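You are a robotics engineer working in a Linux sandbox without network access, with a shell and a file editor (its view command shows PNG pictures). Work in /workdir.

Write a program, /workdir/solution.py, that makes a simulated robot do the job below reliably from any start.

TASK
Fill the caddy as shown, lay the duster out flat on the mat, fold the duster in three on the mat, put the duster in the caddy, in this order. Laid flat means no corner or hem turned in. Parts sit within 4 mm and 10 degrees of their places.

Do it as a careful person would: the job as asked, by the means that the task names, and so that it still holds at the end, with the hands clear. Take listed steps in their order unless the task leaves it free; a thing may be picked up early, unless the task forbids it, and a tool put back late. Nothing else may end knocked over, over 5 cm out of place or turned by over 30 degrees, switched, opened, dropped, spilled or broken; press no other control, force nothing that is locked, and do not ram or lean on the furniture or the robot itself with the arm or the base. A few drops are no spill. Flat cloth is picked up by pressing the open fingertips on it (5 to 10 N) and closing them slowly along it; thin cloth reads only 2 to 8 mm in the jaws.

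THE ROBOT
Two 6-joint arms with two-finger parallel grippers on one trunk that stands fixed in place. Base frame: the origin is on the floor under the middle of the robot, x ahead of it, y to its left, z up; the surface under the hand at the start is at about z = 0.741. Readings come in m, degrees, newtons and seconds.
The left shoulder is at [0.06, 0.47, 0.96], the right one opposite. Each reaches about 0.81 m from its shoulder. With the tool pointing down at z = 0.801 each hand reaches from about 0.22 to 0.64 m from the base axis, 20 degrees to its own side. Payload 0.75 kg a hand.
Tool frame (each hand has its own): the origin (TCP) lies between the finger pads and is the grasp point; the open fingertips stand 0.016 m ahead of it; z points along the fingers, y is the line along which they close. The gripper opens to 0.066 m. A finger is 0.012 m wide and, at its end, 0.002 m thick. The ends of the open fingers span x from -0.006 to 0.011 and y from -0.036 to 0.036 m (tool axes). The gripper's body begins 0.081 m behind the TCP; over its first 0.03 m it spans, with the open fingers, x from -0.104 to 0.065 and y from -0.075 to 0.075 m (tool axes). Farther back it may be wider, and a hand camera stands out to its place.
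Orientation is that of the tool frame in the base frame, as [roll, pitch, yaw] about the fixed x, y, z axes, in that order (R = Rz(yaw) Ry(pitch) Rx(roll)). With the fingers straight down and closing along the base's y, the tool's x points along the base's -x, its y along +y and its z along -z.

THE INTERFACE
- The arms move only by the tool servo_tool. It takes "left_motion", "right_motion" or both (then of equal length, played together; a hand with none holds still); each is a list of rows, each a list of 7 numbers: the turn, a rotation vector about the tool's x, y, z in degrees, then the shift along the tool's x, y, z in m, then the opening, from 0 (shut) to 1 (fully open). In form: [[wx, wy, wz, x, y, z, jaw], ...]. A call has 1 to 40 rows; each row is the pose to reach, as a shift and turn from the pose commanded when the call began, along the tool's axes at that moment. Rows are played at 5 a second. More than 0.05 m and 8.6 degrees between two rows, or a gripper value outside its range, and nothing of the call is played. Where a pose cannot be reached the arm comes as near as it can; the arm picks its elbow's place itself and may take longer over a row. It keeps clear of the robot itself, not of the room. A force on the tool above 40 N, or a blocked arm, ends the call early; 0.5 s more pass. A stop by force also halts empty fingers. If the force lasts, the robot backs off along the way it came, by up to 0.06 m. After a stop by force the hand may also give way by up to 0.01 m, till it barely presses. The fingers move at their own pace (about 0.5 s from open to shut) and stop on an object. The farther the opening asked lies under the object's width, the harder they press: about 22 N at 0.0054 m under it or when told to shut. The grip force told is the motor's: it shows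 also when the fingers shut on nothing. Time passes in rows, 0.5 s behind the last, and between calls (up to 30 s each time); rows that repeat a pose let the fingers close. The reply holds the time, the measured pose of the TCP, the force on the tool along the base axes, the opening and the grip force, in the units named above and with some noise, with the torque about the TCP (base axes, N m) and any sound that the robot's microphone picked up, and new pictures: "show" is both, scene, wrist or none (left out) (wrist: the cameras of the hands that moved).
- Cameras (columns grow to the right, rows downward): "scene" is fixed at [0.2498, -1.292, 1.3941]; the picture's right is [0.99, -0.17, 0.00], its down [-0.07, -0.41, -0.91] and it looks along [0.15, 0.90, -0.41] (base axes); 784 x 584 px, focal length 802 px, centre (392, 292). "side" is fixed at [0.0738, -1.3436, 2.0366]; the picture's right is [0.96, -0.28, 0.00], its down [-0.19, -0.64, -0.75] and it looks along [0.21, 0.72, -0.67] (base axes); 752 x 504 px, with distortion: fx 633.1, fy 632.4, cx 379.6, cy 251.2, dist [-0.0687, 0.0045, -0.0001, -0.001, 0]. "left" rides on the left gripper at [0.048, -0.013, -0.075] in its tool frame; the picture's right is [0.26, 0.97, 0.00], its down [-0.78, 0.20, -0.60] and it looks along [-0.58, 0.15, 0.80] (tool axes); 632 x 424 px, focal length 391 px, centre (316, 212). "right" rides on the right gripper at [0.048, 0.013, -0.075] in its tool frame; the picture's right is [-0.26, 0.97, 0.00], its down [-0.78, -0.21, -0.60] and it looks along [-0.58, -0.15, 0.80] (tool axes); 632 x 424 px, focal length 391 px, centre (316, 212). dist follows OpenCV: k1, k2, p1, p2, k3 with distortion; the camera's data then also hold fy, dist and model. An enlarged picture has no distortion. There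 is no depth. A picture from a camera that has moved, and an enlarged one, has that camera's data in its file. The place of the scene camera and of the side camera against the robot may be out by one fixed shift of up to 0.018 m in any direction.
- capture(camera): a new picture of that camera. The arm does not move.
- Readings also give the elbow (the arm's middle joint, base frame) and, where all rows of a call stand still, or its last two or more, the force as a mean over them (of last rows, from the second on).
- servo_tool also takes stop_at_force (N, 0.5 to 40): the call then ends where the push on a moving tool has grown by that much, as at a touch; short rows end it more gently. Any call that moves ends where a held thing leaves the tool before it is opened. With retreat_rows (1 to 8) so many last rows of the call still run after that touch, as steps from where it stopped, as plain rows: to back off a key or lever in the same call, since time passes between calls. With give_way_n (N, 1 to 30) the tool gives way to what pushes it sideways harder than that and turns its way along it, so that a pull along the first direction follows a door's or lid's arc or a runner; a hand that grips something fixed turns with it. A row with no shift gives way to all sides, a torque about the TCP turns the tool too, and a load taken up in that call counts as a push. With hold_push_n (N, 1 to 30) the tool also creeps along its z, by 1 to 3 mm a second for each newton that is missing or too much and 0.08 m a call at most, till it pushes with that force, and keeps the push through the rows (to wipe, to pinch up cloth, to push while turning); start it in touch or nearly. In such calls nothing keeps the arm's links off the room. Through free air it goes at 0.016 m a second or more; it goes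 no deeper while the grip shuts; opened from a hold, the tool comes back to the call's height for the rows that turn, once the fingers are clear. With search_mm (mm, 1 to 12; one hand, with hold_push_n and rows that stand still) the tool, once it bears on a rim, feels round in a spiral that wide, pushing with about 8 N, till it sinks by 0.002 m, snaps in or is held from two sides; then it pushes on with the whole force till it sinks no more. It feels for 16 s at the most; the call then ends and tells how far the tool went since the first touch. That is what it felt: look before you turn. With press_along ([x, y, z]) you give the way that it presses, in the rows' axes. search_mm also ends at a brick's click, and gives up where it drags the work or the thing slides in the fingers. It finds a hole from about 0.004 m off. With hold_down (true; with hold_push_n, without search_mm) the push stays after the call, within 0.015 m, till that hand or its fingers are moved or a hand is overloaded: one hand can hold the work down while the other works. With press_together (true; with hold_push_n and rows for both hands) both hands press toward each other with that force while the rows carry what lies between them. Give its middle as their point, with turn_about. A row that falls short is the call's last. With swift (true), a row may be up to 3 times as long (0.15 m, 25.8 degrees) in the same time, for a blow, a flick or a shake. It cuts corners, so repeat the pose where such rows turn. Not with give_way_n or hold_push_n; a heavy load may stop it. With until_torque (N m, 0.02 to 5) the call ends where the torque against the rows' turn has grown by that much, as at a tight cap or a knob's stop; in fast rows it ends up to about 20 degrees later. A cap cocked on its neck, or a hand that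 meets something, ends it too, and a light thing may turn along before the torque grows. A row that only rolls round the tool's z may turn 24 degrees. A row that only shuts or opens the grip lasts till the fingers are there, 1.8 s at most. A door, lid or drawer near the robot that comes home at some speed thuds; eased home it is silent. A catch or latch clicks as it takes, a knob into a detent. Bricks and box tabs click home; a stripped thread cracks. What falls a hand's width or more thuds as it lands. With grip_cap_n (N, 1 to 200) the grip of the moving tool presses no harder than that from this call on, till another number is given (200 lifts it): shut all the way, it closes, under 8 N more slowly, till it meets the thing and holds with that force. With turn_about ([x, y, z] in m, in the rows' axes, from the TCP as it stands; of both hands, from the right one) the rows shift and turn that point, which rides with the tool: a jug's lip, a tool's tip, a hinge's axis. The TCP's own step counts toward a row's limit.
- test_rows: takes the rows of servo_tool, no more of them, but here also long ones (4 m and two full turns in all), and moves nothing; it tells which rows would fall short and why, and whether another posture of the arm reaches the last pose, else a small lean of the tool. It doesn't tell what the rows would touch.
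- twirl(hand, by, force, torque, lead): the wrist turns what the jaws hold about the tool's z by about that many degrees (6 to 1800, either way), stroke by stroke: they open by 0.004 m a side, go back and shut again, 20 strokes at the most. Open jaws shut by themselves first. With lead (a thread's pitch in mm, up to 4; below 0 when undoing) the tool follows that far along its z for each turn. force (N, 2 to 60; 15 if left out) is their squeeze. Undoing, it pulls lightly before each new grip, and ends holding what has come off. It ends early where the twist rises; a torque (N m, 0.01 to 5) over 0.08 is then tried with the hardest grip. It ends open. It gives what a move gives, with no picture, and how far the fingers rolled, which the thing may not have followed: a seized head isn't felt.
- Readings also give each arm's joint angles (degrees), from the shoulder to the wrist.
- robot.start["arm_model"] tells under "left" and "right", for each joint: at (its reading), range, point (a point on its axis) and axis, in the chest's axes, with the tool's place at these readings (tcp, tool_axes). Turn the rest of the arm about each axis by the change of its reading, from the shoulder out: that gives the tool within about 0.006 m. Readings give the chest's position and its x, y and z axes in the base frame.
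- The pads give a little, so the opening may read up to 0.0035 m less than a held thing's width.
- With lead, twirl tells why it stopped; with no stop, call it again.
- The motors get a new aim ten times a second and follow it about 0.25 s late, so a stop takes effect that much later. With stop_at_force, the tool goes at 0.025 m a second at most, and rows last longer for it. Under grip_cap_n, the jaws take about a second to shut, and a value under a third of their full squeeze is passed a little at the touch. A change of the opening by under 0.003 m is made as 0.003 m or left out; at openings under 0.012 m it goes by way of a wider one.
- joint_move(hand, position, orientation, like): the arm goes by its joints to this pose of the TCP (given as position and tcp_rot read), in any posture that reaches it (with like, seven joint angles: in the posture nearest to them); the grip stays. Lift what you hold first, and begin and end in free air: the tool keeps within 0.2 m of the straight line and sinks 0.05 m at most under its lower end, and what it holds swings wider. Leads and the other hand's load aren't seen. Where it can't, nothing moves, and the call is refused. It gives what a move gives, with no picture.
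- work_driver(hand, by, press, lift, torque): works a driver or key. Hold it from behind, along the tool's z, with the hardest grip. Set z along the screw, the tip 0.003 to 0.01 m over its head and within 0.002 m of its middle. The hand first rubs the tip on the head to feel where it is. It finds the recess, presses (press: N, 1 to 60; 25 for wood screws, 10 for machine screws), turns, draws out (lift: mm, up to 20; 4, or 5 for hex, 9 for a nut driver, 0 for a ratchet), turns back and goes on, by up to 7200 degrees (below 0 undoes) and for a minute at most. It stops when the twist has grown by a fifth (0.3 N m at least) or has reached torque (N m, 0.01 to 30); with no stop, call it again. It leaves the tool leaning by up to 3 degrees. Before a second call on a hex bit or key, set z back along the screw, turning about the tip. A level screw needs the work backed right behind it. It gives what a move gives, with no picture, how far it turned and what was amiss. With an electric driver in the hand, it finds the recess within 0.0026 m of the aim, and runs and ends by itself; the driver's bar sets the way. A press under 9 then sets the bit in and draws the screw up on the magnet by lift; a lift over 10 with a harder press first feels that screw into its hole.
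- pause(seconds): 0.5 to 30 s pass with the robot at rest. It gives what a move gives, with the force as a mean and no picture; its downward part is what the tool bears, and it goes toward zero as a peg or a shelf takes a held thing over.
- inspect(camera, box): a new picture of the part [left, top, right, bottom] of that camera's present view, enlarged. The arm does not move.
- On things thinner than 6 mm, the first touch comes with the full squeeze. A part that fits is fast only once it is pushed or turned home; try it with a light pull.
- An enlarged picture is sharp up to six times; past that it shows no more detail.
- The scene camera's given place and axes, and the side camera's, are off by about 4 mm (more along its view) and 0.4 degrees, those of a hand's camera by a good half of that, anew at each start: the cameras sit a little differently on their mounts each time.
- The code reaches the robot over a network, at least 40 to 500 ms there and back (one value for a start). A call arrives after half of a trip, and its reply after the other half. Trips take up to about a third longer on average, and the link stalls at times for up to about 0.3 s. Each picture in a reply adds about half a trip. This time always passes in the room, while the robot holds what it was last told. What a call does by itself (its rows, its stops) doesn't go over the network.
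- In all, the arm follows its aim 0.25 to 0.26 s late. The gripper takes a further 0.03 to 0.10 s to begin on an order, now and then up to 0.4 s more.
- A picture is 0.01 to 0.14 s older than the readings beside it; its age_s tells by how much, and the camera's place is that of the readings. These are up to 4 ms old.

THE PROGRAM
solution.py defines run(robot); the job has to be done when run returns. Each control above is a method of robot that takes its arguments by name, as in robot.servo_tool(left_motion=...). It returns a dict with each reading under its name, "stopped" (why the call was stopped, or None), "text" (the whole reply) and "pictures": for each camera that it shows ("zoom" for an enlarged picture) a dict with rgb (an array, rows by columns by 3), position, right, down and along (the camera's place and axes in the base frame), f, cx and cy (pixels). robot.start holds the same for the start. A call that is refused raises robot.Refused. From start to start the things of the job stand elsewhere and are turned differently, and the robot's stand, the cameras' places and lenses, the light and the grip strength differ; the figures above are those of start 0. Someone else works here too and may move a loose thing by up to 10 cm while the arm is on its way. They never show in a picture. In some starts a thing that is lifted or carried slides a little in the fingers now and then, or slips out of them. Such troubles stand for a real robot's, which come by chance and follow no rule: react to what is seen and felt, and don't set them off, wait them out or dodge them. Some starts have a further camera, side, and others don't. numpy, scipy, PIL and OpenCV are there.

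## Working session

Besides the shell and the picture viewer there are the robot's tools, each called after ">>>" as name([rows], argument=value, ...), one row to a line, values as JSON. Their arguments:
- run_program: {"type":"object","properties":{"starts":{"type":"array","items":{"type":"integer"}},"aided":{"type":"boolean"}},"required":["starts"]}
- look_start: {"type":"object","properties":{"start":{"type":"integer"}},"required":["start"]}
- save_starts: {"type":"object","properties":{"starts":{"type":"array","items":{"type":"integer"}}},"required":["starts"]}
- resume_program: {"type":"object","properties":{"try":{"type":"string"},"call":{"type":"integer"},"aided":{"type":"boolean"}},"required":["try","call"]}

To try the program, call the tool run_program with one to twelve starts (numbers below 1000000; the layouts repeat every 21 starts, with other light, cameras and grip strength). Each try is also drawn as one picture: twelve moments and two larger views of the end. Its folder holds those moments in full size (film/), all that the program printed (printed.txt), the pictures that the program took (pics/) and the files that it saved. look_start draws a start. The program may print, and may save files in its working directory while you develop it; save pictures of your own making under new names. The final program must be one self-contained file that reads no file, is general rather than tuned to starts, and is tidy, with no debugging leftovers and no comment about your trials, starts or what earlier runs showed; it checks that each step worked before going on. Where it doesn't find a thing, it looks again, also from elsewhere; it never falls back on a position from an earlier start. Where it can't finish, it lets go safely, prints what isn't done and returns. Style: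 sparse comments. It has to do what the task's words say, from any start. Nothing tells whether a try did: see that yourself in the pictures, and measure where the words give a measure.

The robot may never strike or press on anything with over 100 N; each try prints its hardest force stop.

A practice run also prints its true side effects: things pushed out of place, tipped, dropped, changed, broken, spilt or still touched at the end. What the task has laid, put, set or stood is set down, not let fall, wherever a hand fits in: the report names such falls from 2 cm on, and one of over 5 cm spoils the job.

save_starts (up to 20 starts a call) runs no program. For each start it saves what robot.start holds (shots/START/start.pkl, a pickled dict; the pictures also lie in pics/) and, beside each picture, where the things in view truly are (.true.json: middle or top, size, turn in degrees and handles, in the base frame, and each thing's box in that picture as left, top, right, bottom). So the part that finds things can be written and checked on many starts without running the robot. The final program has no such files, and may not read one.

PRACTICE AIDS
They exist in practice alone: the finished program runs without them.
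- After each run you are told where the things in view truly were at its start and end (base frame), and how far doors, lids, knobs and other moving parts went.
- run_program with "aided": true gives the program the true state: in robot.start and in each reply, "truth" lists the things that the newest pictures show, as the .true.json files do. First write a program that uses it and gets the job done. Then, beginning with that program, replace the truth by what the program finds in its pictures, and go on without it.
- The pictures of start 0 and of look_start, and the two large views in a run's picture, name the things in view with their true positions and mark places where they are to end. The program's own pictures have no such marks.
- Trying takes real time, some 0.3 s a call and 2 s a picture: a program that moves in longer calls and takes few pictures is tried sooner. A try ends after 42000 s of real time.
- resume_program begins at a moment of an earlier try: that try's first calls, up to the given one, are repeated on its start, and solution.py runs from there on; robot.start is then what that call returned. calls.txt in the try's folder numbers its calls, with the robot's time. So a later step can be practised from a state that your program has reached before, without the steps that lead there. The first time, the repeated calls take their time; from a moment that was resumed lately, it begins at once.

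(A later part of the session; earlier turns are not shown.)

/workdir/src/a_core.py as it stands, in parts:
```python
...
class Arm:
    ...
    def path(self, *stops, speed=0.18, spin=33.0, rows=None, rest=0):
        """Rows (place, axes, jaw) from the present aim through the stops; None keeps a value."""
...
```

View /workdir/v/a.jpg

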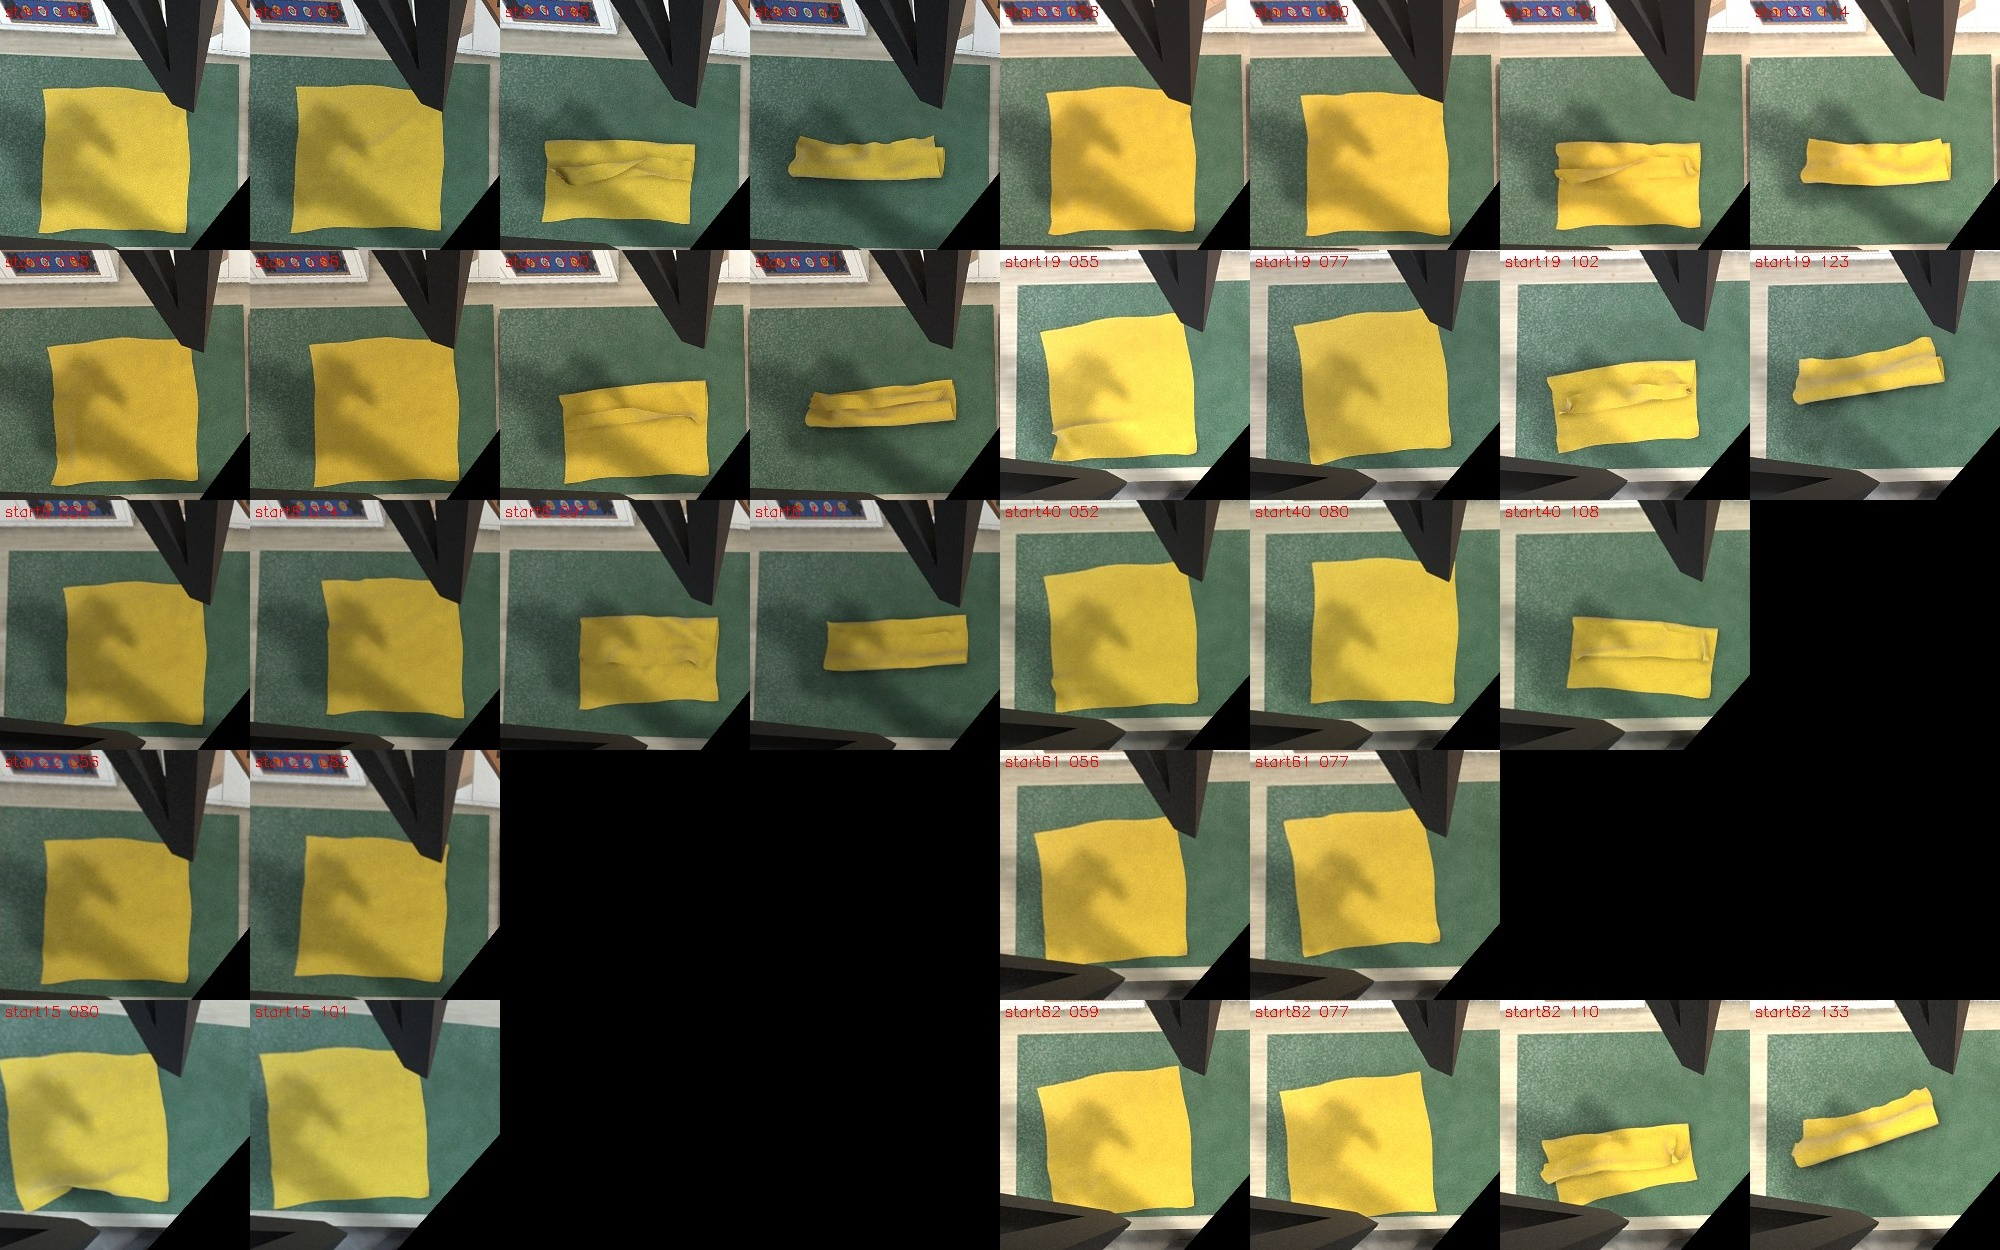

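```bash
cd /workdir && for s in 1 2 6 22 15 23 19 40 61 82; do echo "== $s"; sed -n '/checkpoint flat/,$p' runs/014_start$s/notes.txt | grep -E "press|nip" | sed -e 's/^\[[0-9]* t=[0-9]*\]//' | tr -d '()[],' | sed -e "s/'left'/L/;s/'right'/R/" | awk '/press/{l=$0;next}{print l" =>"$0}' | sed -e 's/ press//;s/ nip//' -e 's/\([0-9]\)\.[0-9] /\1 /g;s/0\.00//g;s/\. / /g'| cut -c1-130 | head -3; done
```

```text
== 1
 L 10 1 -0 12 -0 3 -2 12 R 10 5 2 12  -0 -0 -1 12 => 0 16 0 8 0 16 0 9.3
 L 14 -9 7 18 -1 3  -2 12 R 14 2 1 16 -1 -2 -2  11 => 18 17 18 11 18 17 18 11.6
 L 11 1 0 15 0 2 -2  0 R 9 -0 0 16 -0 -1 -1 0 => 16 21 16 17 16 21 16 17.7
== 2
 L 10 0  -1  15 -1 0 0 11 R 10 -18 -12 14 -2 -0 -0 8 => 16 19 16 22 16 20 16 23.0
 L 6 -5 11  13 -1  2 0 0 R 8 -0 0 16 -0 -1 -0 0 => 0 17 14 26 0 16 14 25.9
 L 14 -1 1  19 -1 1 0 0 => 16 26 16 25.8
== 6
 L 10 1 -2 14  -0 1 -0 13 R 10 -9 -5 14 -0 -1 -0 14 => 13 33 0 23 1 33 0 23.3
 R 14 -16 -11 18 -2 -1  -0 14 => 15 32 15 33.4
 L 10 -0 2  12  -0 3 -1 0 R 10 0 -1 11 1 -1 -0 0 => 15 21 15 23 15 21 15 23.9
== 22
 L 10 -17 11 13 -1 0 -0 15 R 10 3 1  13 0 -1 -0 8 => 0 24 54 4 0 24 16 32.9
 L 14 -3 4 17  -1 1 -0 15 => 0 22 0 22.9
 L 18 -7 5 20 -3 1  -0 15 => 0 11 0 11.3
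== 15
 L 10 -4 3 11 0 0 -1  13 R 10 6 3 12 -1 1 -2 23 => 0 12 18 18 0 12 18 18.9
 L 10 -20  11 18 -5 1 -2 13 => 0 18 0 18.1
 L 18 -6 6 24 -5  3 -2 13 => 0 17 0 17.4
== 23
 L 10 -2 1 15 -1 0 -0 9 R 10 1 0  11 -1 -1 -1  9 => 15 31 0 11 15 30 0 11.9
 R 14 6 2 17 -1 -2 -0 8 => 15 30 15 30.2
 L 10 -0 -0 13 -1 1 -0 0 R 10 1 0 15 -2 -0 -1 0 => 15 30 13 30 15 31 13 31.4
== 19
 L 10 -3 2 12  -0 -0 0 14 R 10 -16 -10 14 -0 -1 -0 27 => 0 15 0 17 0 15 0 17.3
 L 13 -16 10 18 -1 -0 -0 14 R 17 -13 -7 17 1 0 -1 27 => 18 19 18 19 18 19 18 18.8
 L 10 -5 8 16 -2 1 0 0 R 10 -2  -1 13 -2  -3  -0 0 => 0 22 12 27 0 21 12 28.0
== 40
 L 10 -12  7 11 -0 -0 0 24 R 10 -8  -4 14  -3 -0 -1 19 => 0 23 0 16 0 22 0 15.9
 L 14 -15 9 15 0 0 0 23 R 14 -17 -10 16 -1 -1 -1 19 => 14 24 0 16 14 24 0 16.1
 R 18 -17 -10 20 -3 -2  -1 19 => 18 33 18 32.6
== 61
 L 13 -14 7 15 -0 -3  0 14 R 12 -18 -11 14 0 1 -0 30 => 13 19 0 14 13 20 0 13.7
 R 17 -18 -12 15 3 0 -0  30 => 0 16 0 17.3
 R 24 3 0 20  2 -1 -0 30 => 0 7 0 7.7
== 82
 L 10 0  1 15  -2 0 0 4 R 10 -13 -10  14 -1  -0 -0 25 => 16 33 0 25 15 33 0 25.8
 R 14 -15 -10 17 -1 1 -0 25 => 0 25 0 26.0
 R 22 -16 -11 20 0 1 -0 25 => 15 27 14 27.7
```

```bash
cd /workdir && python3 - <<'E'
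import sys,glob,cv2,numpy as np
sys.path.insert(0,'exp'); from top import top
ims=[]
for s in (1,2,6,23,19,40):
    F=sorted(glob.glob(f'runs/014_start{s}/pics/*_right.png'))[10]
    im=top(F,c=(0.43 if s<10 or s==23 else 0.46,0),half=0.19,n=600)[110:490]; cv2.putText(im,str(s),(4,20),0,0.7,(0,0,255),2); ims.append(im)
cv2.imwrite('v/a.jpg',np.vstack([np.hstack(ims[:3]),np.hstack(ims[3:])]))
E
```

```text
(no output)
```

View /workdir/v/a.jpg

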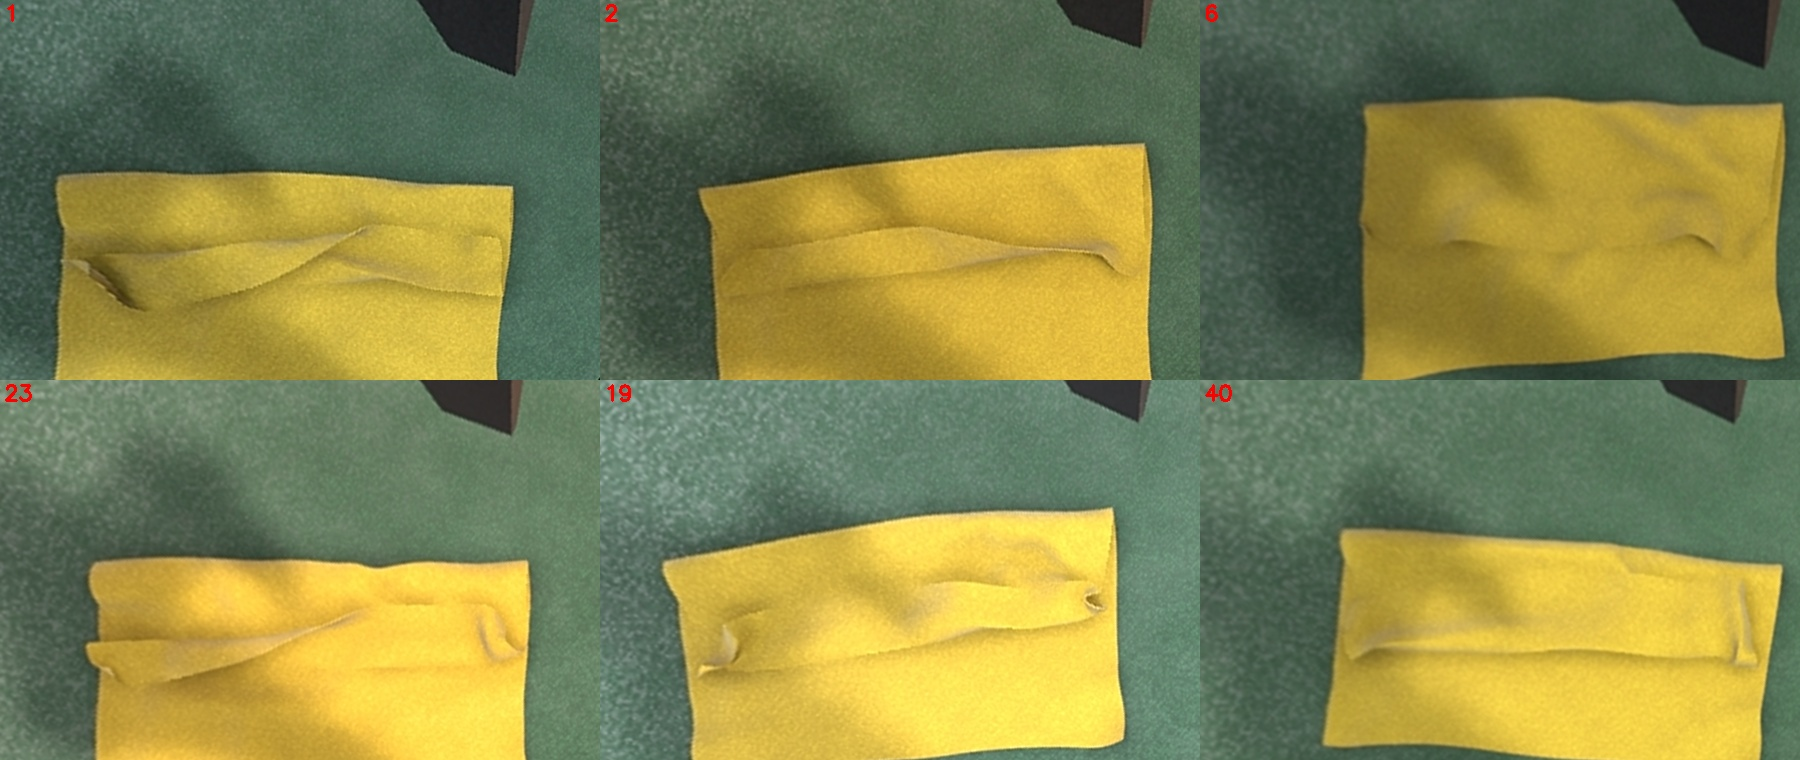

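```bash
cd /workdir; cat src/a_core.py; wc -l src/* exp/*.py
```

```text
"""Fill the care kit caddy, then spread, fold and stow the duster."""
import cv2
import numpy as np
from scipy import ndimage
from scipy.optimize import least_squares
from scipy.spatial.transform import Rotation

BENCH = 0.740
MAT_TOP = BENCH + 0.003
BENCH_RGB = np.array([180.0, 170.0, 150.0])
MAT_HALF = np.array([0.1847, 0.2497])
OPENING = 0.066
TIP = np.array([0.0035, 0.0, 0.016])
WRIST = 0.200
EASY_REACH = 0.562
FULL_REACH = 0.588
UP = np.array([0.0, 0.0, 1.0])
JOINTS = [0, 1, 3, 4, 5, 6]
# How far each joint gives per N m.
GIVE = np.radians([0.17, 0.17, 0.09, 0.43, 0.27, 0.54])


class Failed(Exception):
    """A step could not be done."""


def unit(v):
    v = np.asarray(v, float)
    return v / (np.linalg.norm(v, axis=-1, keepdims=True) + 1e-12)


def norm(v):
    return float(np.linalg.norm(v))


def turn(vector):
    return cv2.Rodrigues(np.asarray(vector, float))[0]


def turn_of(matrix):
    return Rotation.from_matrix(matrix).as_rotvec()


def heading(degrees):
    return np.array([np.cos(np.radians(degrees)), np.sin(np.radians(degrees))])


def bearing(v):
    return float(np.degrees(np.arctan2(v[1], v[0])))


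def wrap(degrees, period=360.0):
    return (degrees + period / 2) % period - period / 2


def at(xy, z):
    return np.array([xy[0], xy[1], z], float)


def planar(degrees):
    c, s = heading(degrees)
    return np.array([[c, -s], [s, c]])


def tool(facing, lean=0.0, toward=None):
    """Fingers down, closing across `facing`, along which the camera looks; they lean that way, or `toward`."""
    toward = facing if toward is None else toward
    return Rotation.from_euler("ZYZ", [toward, -lean, facing - toward], degrees=True).as_matrix() @ np.diag([-1.0, 1.0, -1.0])


class Arm:
    """One arm: its readings, what it was told, and the corrections that give its true pose."""

    def __init__(self, name, start):
        model = start["arm_model"][name]
        chest = np.array(start["chest position"])
        self.name = name
        self.side = 1.0 if name == "left" else -1.0
        self.zero = np.radians(model["at"])[JOINTS]
        self.limits = np.radians(model["range"])[JOINTS]
        self.points = np.array(model["point"])[JOINTS] + chest
        self.axes = unit(np.array(model["axis"])[JOINTS])
        self.home = np.array(model["tcp"]) + chest, Rotation.from_matrix(np.array(model["tool_axes"]).T).as_matrix()
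        self.shoulder = self.points[1]
        self.offset = np.zeros(6)
        self.mount = np.zeros(6)
        self.read(start)
        self.jaw = 1.0
        # Per joint: the error of `told` and the friction against its usual size, with their covariance.
        self.play = np.tile([0.0, 1.0], (6, 1))
        self.doubt = np.tile(np.diag([0.0, 0.3 ** 2]), (6, 1, 1))
        self.resync()
        picture = start["pictures"][name]
        p, R = self.reading
        self.eye = R.T @ (picture["position"] - p), R.T @ axes_of(picture)

    def chain(self, q):
        R, t = np.eye(3), np.zeros(3)
        axes, points = [], []
        for axis, point, angle in zip(self.axes, self.points, q - self.zero):
            axes.append(R @ axis)
            points.append(R @ point + t)
            step = turn(axis * angle)
            t = t + R @ (point - step @ point)
            R = R @ step
        return R @ self.home[0] + t, R @ self.home[1], np.array(axes), np.array(points)

    def forward(self, q):
        return self.chain(q)[:2]

    def jacobian(self, q):
        p, _, axes, points = self.chain(q)
        return np.vstack([np.cross(axes, p - points).T, axes.T])

    def inverse(self, p, R, q):
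        q = np.array(q, float)
        for _ in range(40):
            p1, R1, axes, points = self.chain(q)
            error = np.r_[p - p1, turn_of(R @ R1.T)]
            if np.abs(error).max() < 2e-6:
                break
            J = np.vstack([np.cross(axes, p1 - points).T, axes.T])
            step = np.linalg.solve(J.T @ J + 1e-6 * np.eye(6), J.T @ error)
            q += step * min(1.0, 0.4 / np.abs(step).max())
            q[2] = max(q[2], np.radians(18))
        return q

    def read(self, reply):
        get = lambda key: np.array(reply[f"{self.name}_{key}"], float)
        self.reading = get("position"), Rotation.from_euler("xyz", get("tcp_rot"), degrees=True).as_matrix()
        self.q = self.inverse(*self.reading, np.radians(get("joint angles"))[JOINTS])
        self.gap = float(get("finger_gap"))
        self.squeeze = float(get("gripper_force"))
        self.force = np.array(reply.get(f"{self.name}_mean force", get("wrist_force")), float)

    def resync(self):
        """Take the present pose as the commanded one, as the robot does after a stop."""
        self.told = self.reading
        self.aim_q = self.q.copy()
        self.slip = np.zeros(6)
        self.play[:, 0] = 0
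        self.doubt[:, 0, :] = self.doubt[:, :, 0] = 0
        self.doubt[:, 0, 0] = np.radians(0.6) ** 2

    def drag(self, q):
        """The usual sag and friction of the joints, as angles."""
        p, R = self.forward(q)
        lever = max(norm((p - 0.12 * R[:, 2] - self.shoulder)[:2]), 0.3) - 0.35
        return np.radians([0, -4.2 * lever, 0, 0, 0, 0]), np.radians([0.14, 0.75 + 2.2 * lever, 0.45, 0.25, 0.35, 0.15])

    def learn(self):
        """Update the friction model from where a move through free air has ended."""
        sag, friction = self.drag(self.q)
        lag = self.inverse(*self.told, self.q) - self.q - sag
        for j in np.flatnonzero(np.abs(self.slip) > 0.99):
            h = np.array([1.0, self.slip[j] * friction[j]])
            P = self.doubt[j] + np.diag([np.radians(0.12) ** 2, 0.03 ** 2])
            gain = P @ h / (h @ P @ h + np.radians(0.2) ** 2)
            self.play[j] += gain * np.clip(lag[j] - h @ self.play[j], -0.025, 0.025)
            self.doubt[j] = P - np.outer(gain, h @ P)
        self.play[:, 1] = np.clip(self.play[:, 1], 0.3, 2.2)

    @property
    def pose(self):
        return self.forward(self.q + self.offset)

    @property
    def aim(self):
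        return self.forward(self.aim_q + self.offset)

    def facing(self, xy):
        return bearing(np.asarray(xy)[:2] - self.shoulder[:2])

    def stretch(self, p, R):
        return norm(p - WRIST * R[:, 2] - self.shoulder)

    def lean_for(self, tips, facing, toward=None, least=0.0, most=38.0):
        """The smallest lean with which the fingertips reach all these points with ease, or just."""
        for lean in np.arange(least, most + 0.1, 1.0):
            R = tool(facing, lean, toward)
            stretch = max(self.stretch(tip - R @ TIP, R) for tip in tips)
            if stretch <= EASY_REACH + (FULL_REACH - EASY_REACH) * min(lean / 38, 1) ** 2:
                return float(lean)
        return None

    def path(self, *stops, speed=0.18, spin=33.0, rows=None, rest=0):
        """Rows (place, axes, jaw) from the present aim through the stops; None keeps a value."""
        p0, R0 = self.aim
        jaw0, out = self.jaw, []
        for stop in stops:
            p, R, jaw = (tuple(stop) + (None, None))[:3]
            p = p0 if p is None else np.asarray(p, float)
            R = R0 if R is None else R
            jaw = jaw0 if jaw is None else jaw
            swing = self.swing(p0, R0, p, R)
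            n = rows or int(np.ceil(max(1, 5 * norm(p - p0) / speed, 5 * swing[0] / spin)))
            for t in np.arange(1, n + 1) / n:
                out.append((p0 + (p - p0) * t, swing[1](t), jaw0 + (jaw - jaw0) * t))
            p0, R0, jaw0 = p, R, jaw
        return out + out[-1:] * rest

    def swing(self, p0, R0, p1, R1):
        """Angle and course of a turn that keeps the wrist's roll off its end stops."""
        f0, f1 = (bearing([R[1, 1], -R[0, 1]]) for R in (R0, R1))
        a0, a1 = self.facing(p0), self.facing(p1)
        yaw = np.radians(wrap(f1 - a1) - wrap(f0 - a0) + wrap(a1 - a0))
        rest = turn_of(R0.T @ turn(-yaw * UP) @ R1)
        return np.degrees(np.hypot(yaw, norm(rest))), lambda t: turn(t * yaw * UP) @ R0 @ turn(t * rest)

    def commands(self, path, push=None):
        """Commanded poses for a path of true poses, with sag and friction made up for."""
        aim, slip, out = self.aim_q, self.slip, []
        for p, R, jaw in path:
            q = self.inverse(p, R, aim + self.offset) - self.offset
            if norm(self.forward(q + self.offset)[0] - p) > 0.004 or np.abs(q - aim).max() > 1.0:
                raise Failed(f"the {self.name} hand cannot reach {p.round(2)}")
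            sag, friction = self.drag(q)
            slip = np.clip(slip + 3.0 * (q - aim) / friction, -1, 1)
            aim, told = q, q + sag + self.play[:, 0] + slip * friction * self.play[:, 1]
            if push:
                told = told + GIVE * (self.jacobian(q)[:3].T @ (-push * UP))
            told[2] = max(told[2], np.radians(16))
            out.append((self.forward(told), jaw, aim, slip))
        return out


def room(one, other):
    """The space left between two hands at these poses."""
    balls = np.array([[0.0, 0.0, -0.01], [-0.02, 0.0, -0.11], [0.0, 0.0, -0.19]])
    radii = np.array([0.03, 0.082, 0.06])
    a, b = (pose[0] + balls @ pose[1].T for pose in (one, other))
    return float((np.linalg.norm(a[:, None] - b, axis=-1) - radii[:, None] - radii).min())


def axes_of(picture):
    return np.array([picture["right"], picture["down"], picture["along"]], float).T


def rough_gain(rgb):
    """Gains that give the pale parts of a picture the bench's share of red."""
    pixels = cv2.blur(np.asarray(rgb, np.float32), (5, 5))[::3, ::3].reshape(-1, 3)
    pale = pixels[(pixels.min(1) > 0.6 * np.percentile(pixels[:, 1], 90)) & (pixels.max(1) < 1.45 * pixels.min(1))]
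    red = np.median(pale[:, 0] / pale[:, 1]) if len(pale) > 300 else BENCH_RGB[0] / BENCH_RGB[1]
    return np.array([BENCH_RGB[0] / BENCH_RGB[1] / red, 1.0, 1.0])


class View:
    """A picture with the corrected place of its camera."""

    def __init__(self, picture, gain, arm=None, shift=None):
        self.rgb = np.asarray(picture["rgb"], np.float32) * np.float32(gain)
        self.f = np.array([picture["f"], picture.get("fy", picture["f"])], float)
        self.centre = np.array([picture["cx"], picture["cy"]], float) - 0.5
        if picture.get("dist") is not None:
            K = np.array([[self.f[0], 0, self.centre[0]], [0, self.f[1], self.centre[1]], [0, 0, 1]])
            self.rgb = cv2.undistort(self.rgb, K, np.array(picture["dist"], float))
        self.given = np.array(picture["position"], float), axes_of(picture)
        self.c, self.C = self.given
        self.arm = arm.name if arm else None
        if arm:
            self.q, self.gap = arm.q.copy(), arm.gap
            self.read = arm.forward(self.q)
            self.correct(arm, arm.offset, arm.mount)
        elif shift is not None:
            self.move(shift)

    def correct(self, arm, offset, mount):
        p, R = self.tool = arm.forward(self.q + offset)
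        swing = R @ self.read[1].T
        self.C = swing @ self.given[1] @ turn(mount[:3])
        self.c = p + swing @ (self.given[0] - self.read[0] + self.given[1] @ mount[3:])

    def move(self, shift):
        self.C, self.c = self.given[1] @ turn(shift[:3]), self.given[0] + shift[3:]

    def project(self, points):
        local = (np.asarray(points, float) - self.c) @ self.C
        return local[..., :2] / np.maximum(local[..., 2:], 1e-4) * self.f + self.centre

    def rays(self, pixels):
        flat = (np.asarray(pixels, float) - self.centre) / self.f
        return np.concatenate([flat, np.ones(flat.shape[:-1] + (1,))], -1) @ self.C.T

    def onto(self, pixels, z):
        rays = self.rays(pixels)
        return self.c + rays * ((z - self.c[2]) / np.minimum(rays[..., 2:], -1e-3))

    def inside(self, pixels, margin=0):
        h, w = self.rgb.shape[:2]
        u, v = pixels[..., 0], pixels[..., 1]
        return (u >= margin) & (u <= w - 1 - margin) & (v >= margin) & (v <= h - 1 - margin)

    def sample(self, image, points, outside=0):
        """The image's values at a grid of points in the room."""
        uv = np.clip(self.project(points), -1e4, 1e4).astype(np.float32)
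        return cv2.remap(image, uv[..., 0], uv[..., 1], cv2.INTER_LINEAR, borderValue=outside)


class Rig:
    """The robot, moved and seen in true coordinates."""

    def __init__(self, robot):
        self.robot = robot
        self.left, self.right = self.arms = [Arm(name, robot.start) for name in ("left", "right")]
        self.fixed = {name: np.zeros(6) for name in ("scene", "side") if name in robot.start["pictures"]}
        self.gain = {name: rough_gain(picture["rgb"]) for name, picture in robot.start["pictures"].items()}
        self.stopped = None

    def take(self, reply):
        for arm in self.arms:
            arm.read(reply)
        self.stopped = reply["stopped"]
        self.text = reply["text"]
        return reply

    def view(self, name, picture):
        if name in self.fixed:
            return View(picture, self.gain[name], shift=self.fixed[name])
        return View(picture, self.gain[name], getattr(self, name))

    def look(self, name, box=None):
        if box is None:
            return self.view(name, self.robot.capture(camera=name)["pictures"][name])
        return self.view(name, self.robot.inspect(camera=name, box=[int(v) for v in box])["pictures"]["zoom"])

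    def play(self, paths, push=None, touch=False, **options):
        """Play {arm: rows}; returns False if the robot stopped early."""
        n = max(len(path) for path in paths.values())
        paths = {arm: path + path[-1:] * (n - len(path)) for arm, path in paths.items()}
        free = push is None and not touch and not options
        push = push or {}
        rooms = [room(*poses) for poses in zip(*(paths.get(arm, [arm.aim] * n) for arm in self.arms))]
        if min(rooms) < min(0, room(self.left.aim, self.right.aim) - 0.005):
            raise Failed("the hands would meet")
        for _ in range(3):
            if self.send(self.subdivide({arm: arm.commands(path, push.get(arm)) for arm, path in paths.items()}), **options):
                for arm in paths if free else ():
                    arm.learn()
                return True
            # With a straight elbow, friction alone can read as an overload: go on more slowly.
            if not (free and "limit" in self.stopped and any(arm.q[2] < np.radians(60) for arm in paths)):
                break
            done = np.argmin(sum(np.array([norm(row[0] - arm.pose[0]) + 0.1 * norm(row[1] - arm.pose[1]) for row in path])
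                                 for arm, path in paths.items()))
            paths = {arm: arm.path(*path[done:], rows=2) for arm, path in paths.items()}
        return False

    def send(self, plans, **options):
        for first in range(0, len(next(iter(plans.values()))), 40):
            motions = {}
            for arm, plan in plans.items():
                p0, R0 = arm.told
                motions[arm.name + "_motion"] = [
                    np.r_[np.degrees(turn_of(R0.T @ R)), R0.T @ (p - p0), np.clip(jaw, 0, 1)].tolist()
                    for (p, R), jaw, _, _ in plan[first:first + 40]]
            self.take(self.robot.servo_tool(**motions, **options))
            for arm, plan in plans.items():
                arm.told, arm.jaw, arm.aim_q, arm.slip = plan[first:first + 40][-1]
                if self.stopped:
                    arm.resync()
            if self.stopped:
                return False
        return True

    @staticmethod
    def subdivide(plans):
        """Split the rows that are too long for the robot."""
        out = {arm: [] for arm in plans}
        last = {arm: arm.told for arm in plans}
        for step in zip(*plans.values()):
            moves = [(row[0][0] - last[arm][0], turn_of(last[arm][1].T @ row[0][1])) for arm, row in zip(plans, step)]
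            n = int(np.ceil(max(max(norm(d) / 0.048, np.degrees(norm(w)) / 8.3, 1) for d, w in moves)))
            for arm, row, (d, w) in zip(plans, step, moves):
                p, R = last[arm]
                out[arm] += [((p + d * k / n, R @ turn(w * k / n)),) + row[1:] for k in range(1, n + 1)]
                last[arm] = row[0]
        return out

    def move(self, arm, *stops, speed=0.18, spin=33.0, rows=None, rest=0, **options):
        return self.play({arm: arm.path(*stops, speed=speed, spin=spin, rows=rows, rest=rest)}, **options)

    def settle(self, *arms, within=0.0015, tries=3):
        """Nudge the joints till the tools are where they were aimed."""
        for _ in range(tries):
            plans = {}
            for arm in arms:
                if norm(arm.pose[0] - arm.aim[0]) > within:
                    error, told = arm.aim_q - arm.q, arm.inverse(*arm.told, arm.q)
                    slip = np.where(np.abs(error) > np.radians(0.12), np.sign(error), arm.slip)
                    told = told + error + 0.8 * (slip - arm.slip) * arm.drag(arm.q)[1] * arm.play[:, 1]
                    told[2] = max(told[2], np.radians(16))
                    plans[arm] = [(arm.forward(told), arm.jaw, arm.aim_q, slip)]
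            if not plans or not self.send(self.subdivide(plans)):
                return
            for arm in plans:
                arm.learn()


  398 src/a_core.py
  235 src/b_bench.py
   70 exp/base0.py
   84 exp/cloth0.py
   92 exp/cloth1.py
   20 exp/e1.py
   79 exp/e10.py
   18 exp/e2.py
   29 exp/e3.py
   15 exp/e4.py
   28 exp/e5.py
   42 exp/e6.py
   46 exp/e7.py
   58 exp/e8.py
   88 exp/e9.py
   40 exp/fit1.py
   47 exp/fit2.py
   54 exp/fit3.py
   69 exp/fit_finger.py
   54 exp/harness.py
   48 exp/kin.py
   38 exp/mock.py
    8 exp/ortho.py
   23 exp/replay.py
   26 exp/stiff.py
   11 exp/t_mat.py
   15 exp/t_sv.py
   21 exp/t_told.py
   28 exp/t_told2.py
   23 exp/tools.py
   16 exp/top.py
 1823 total
```

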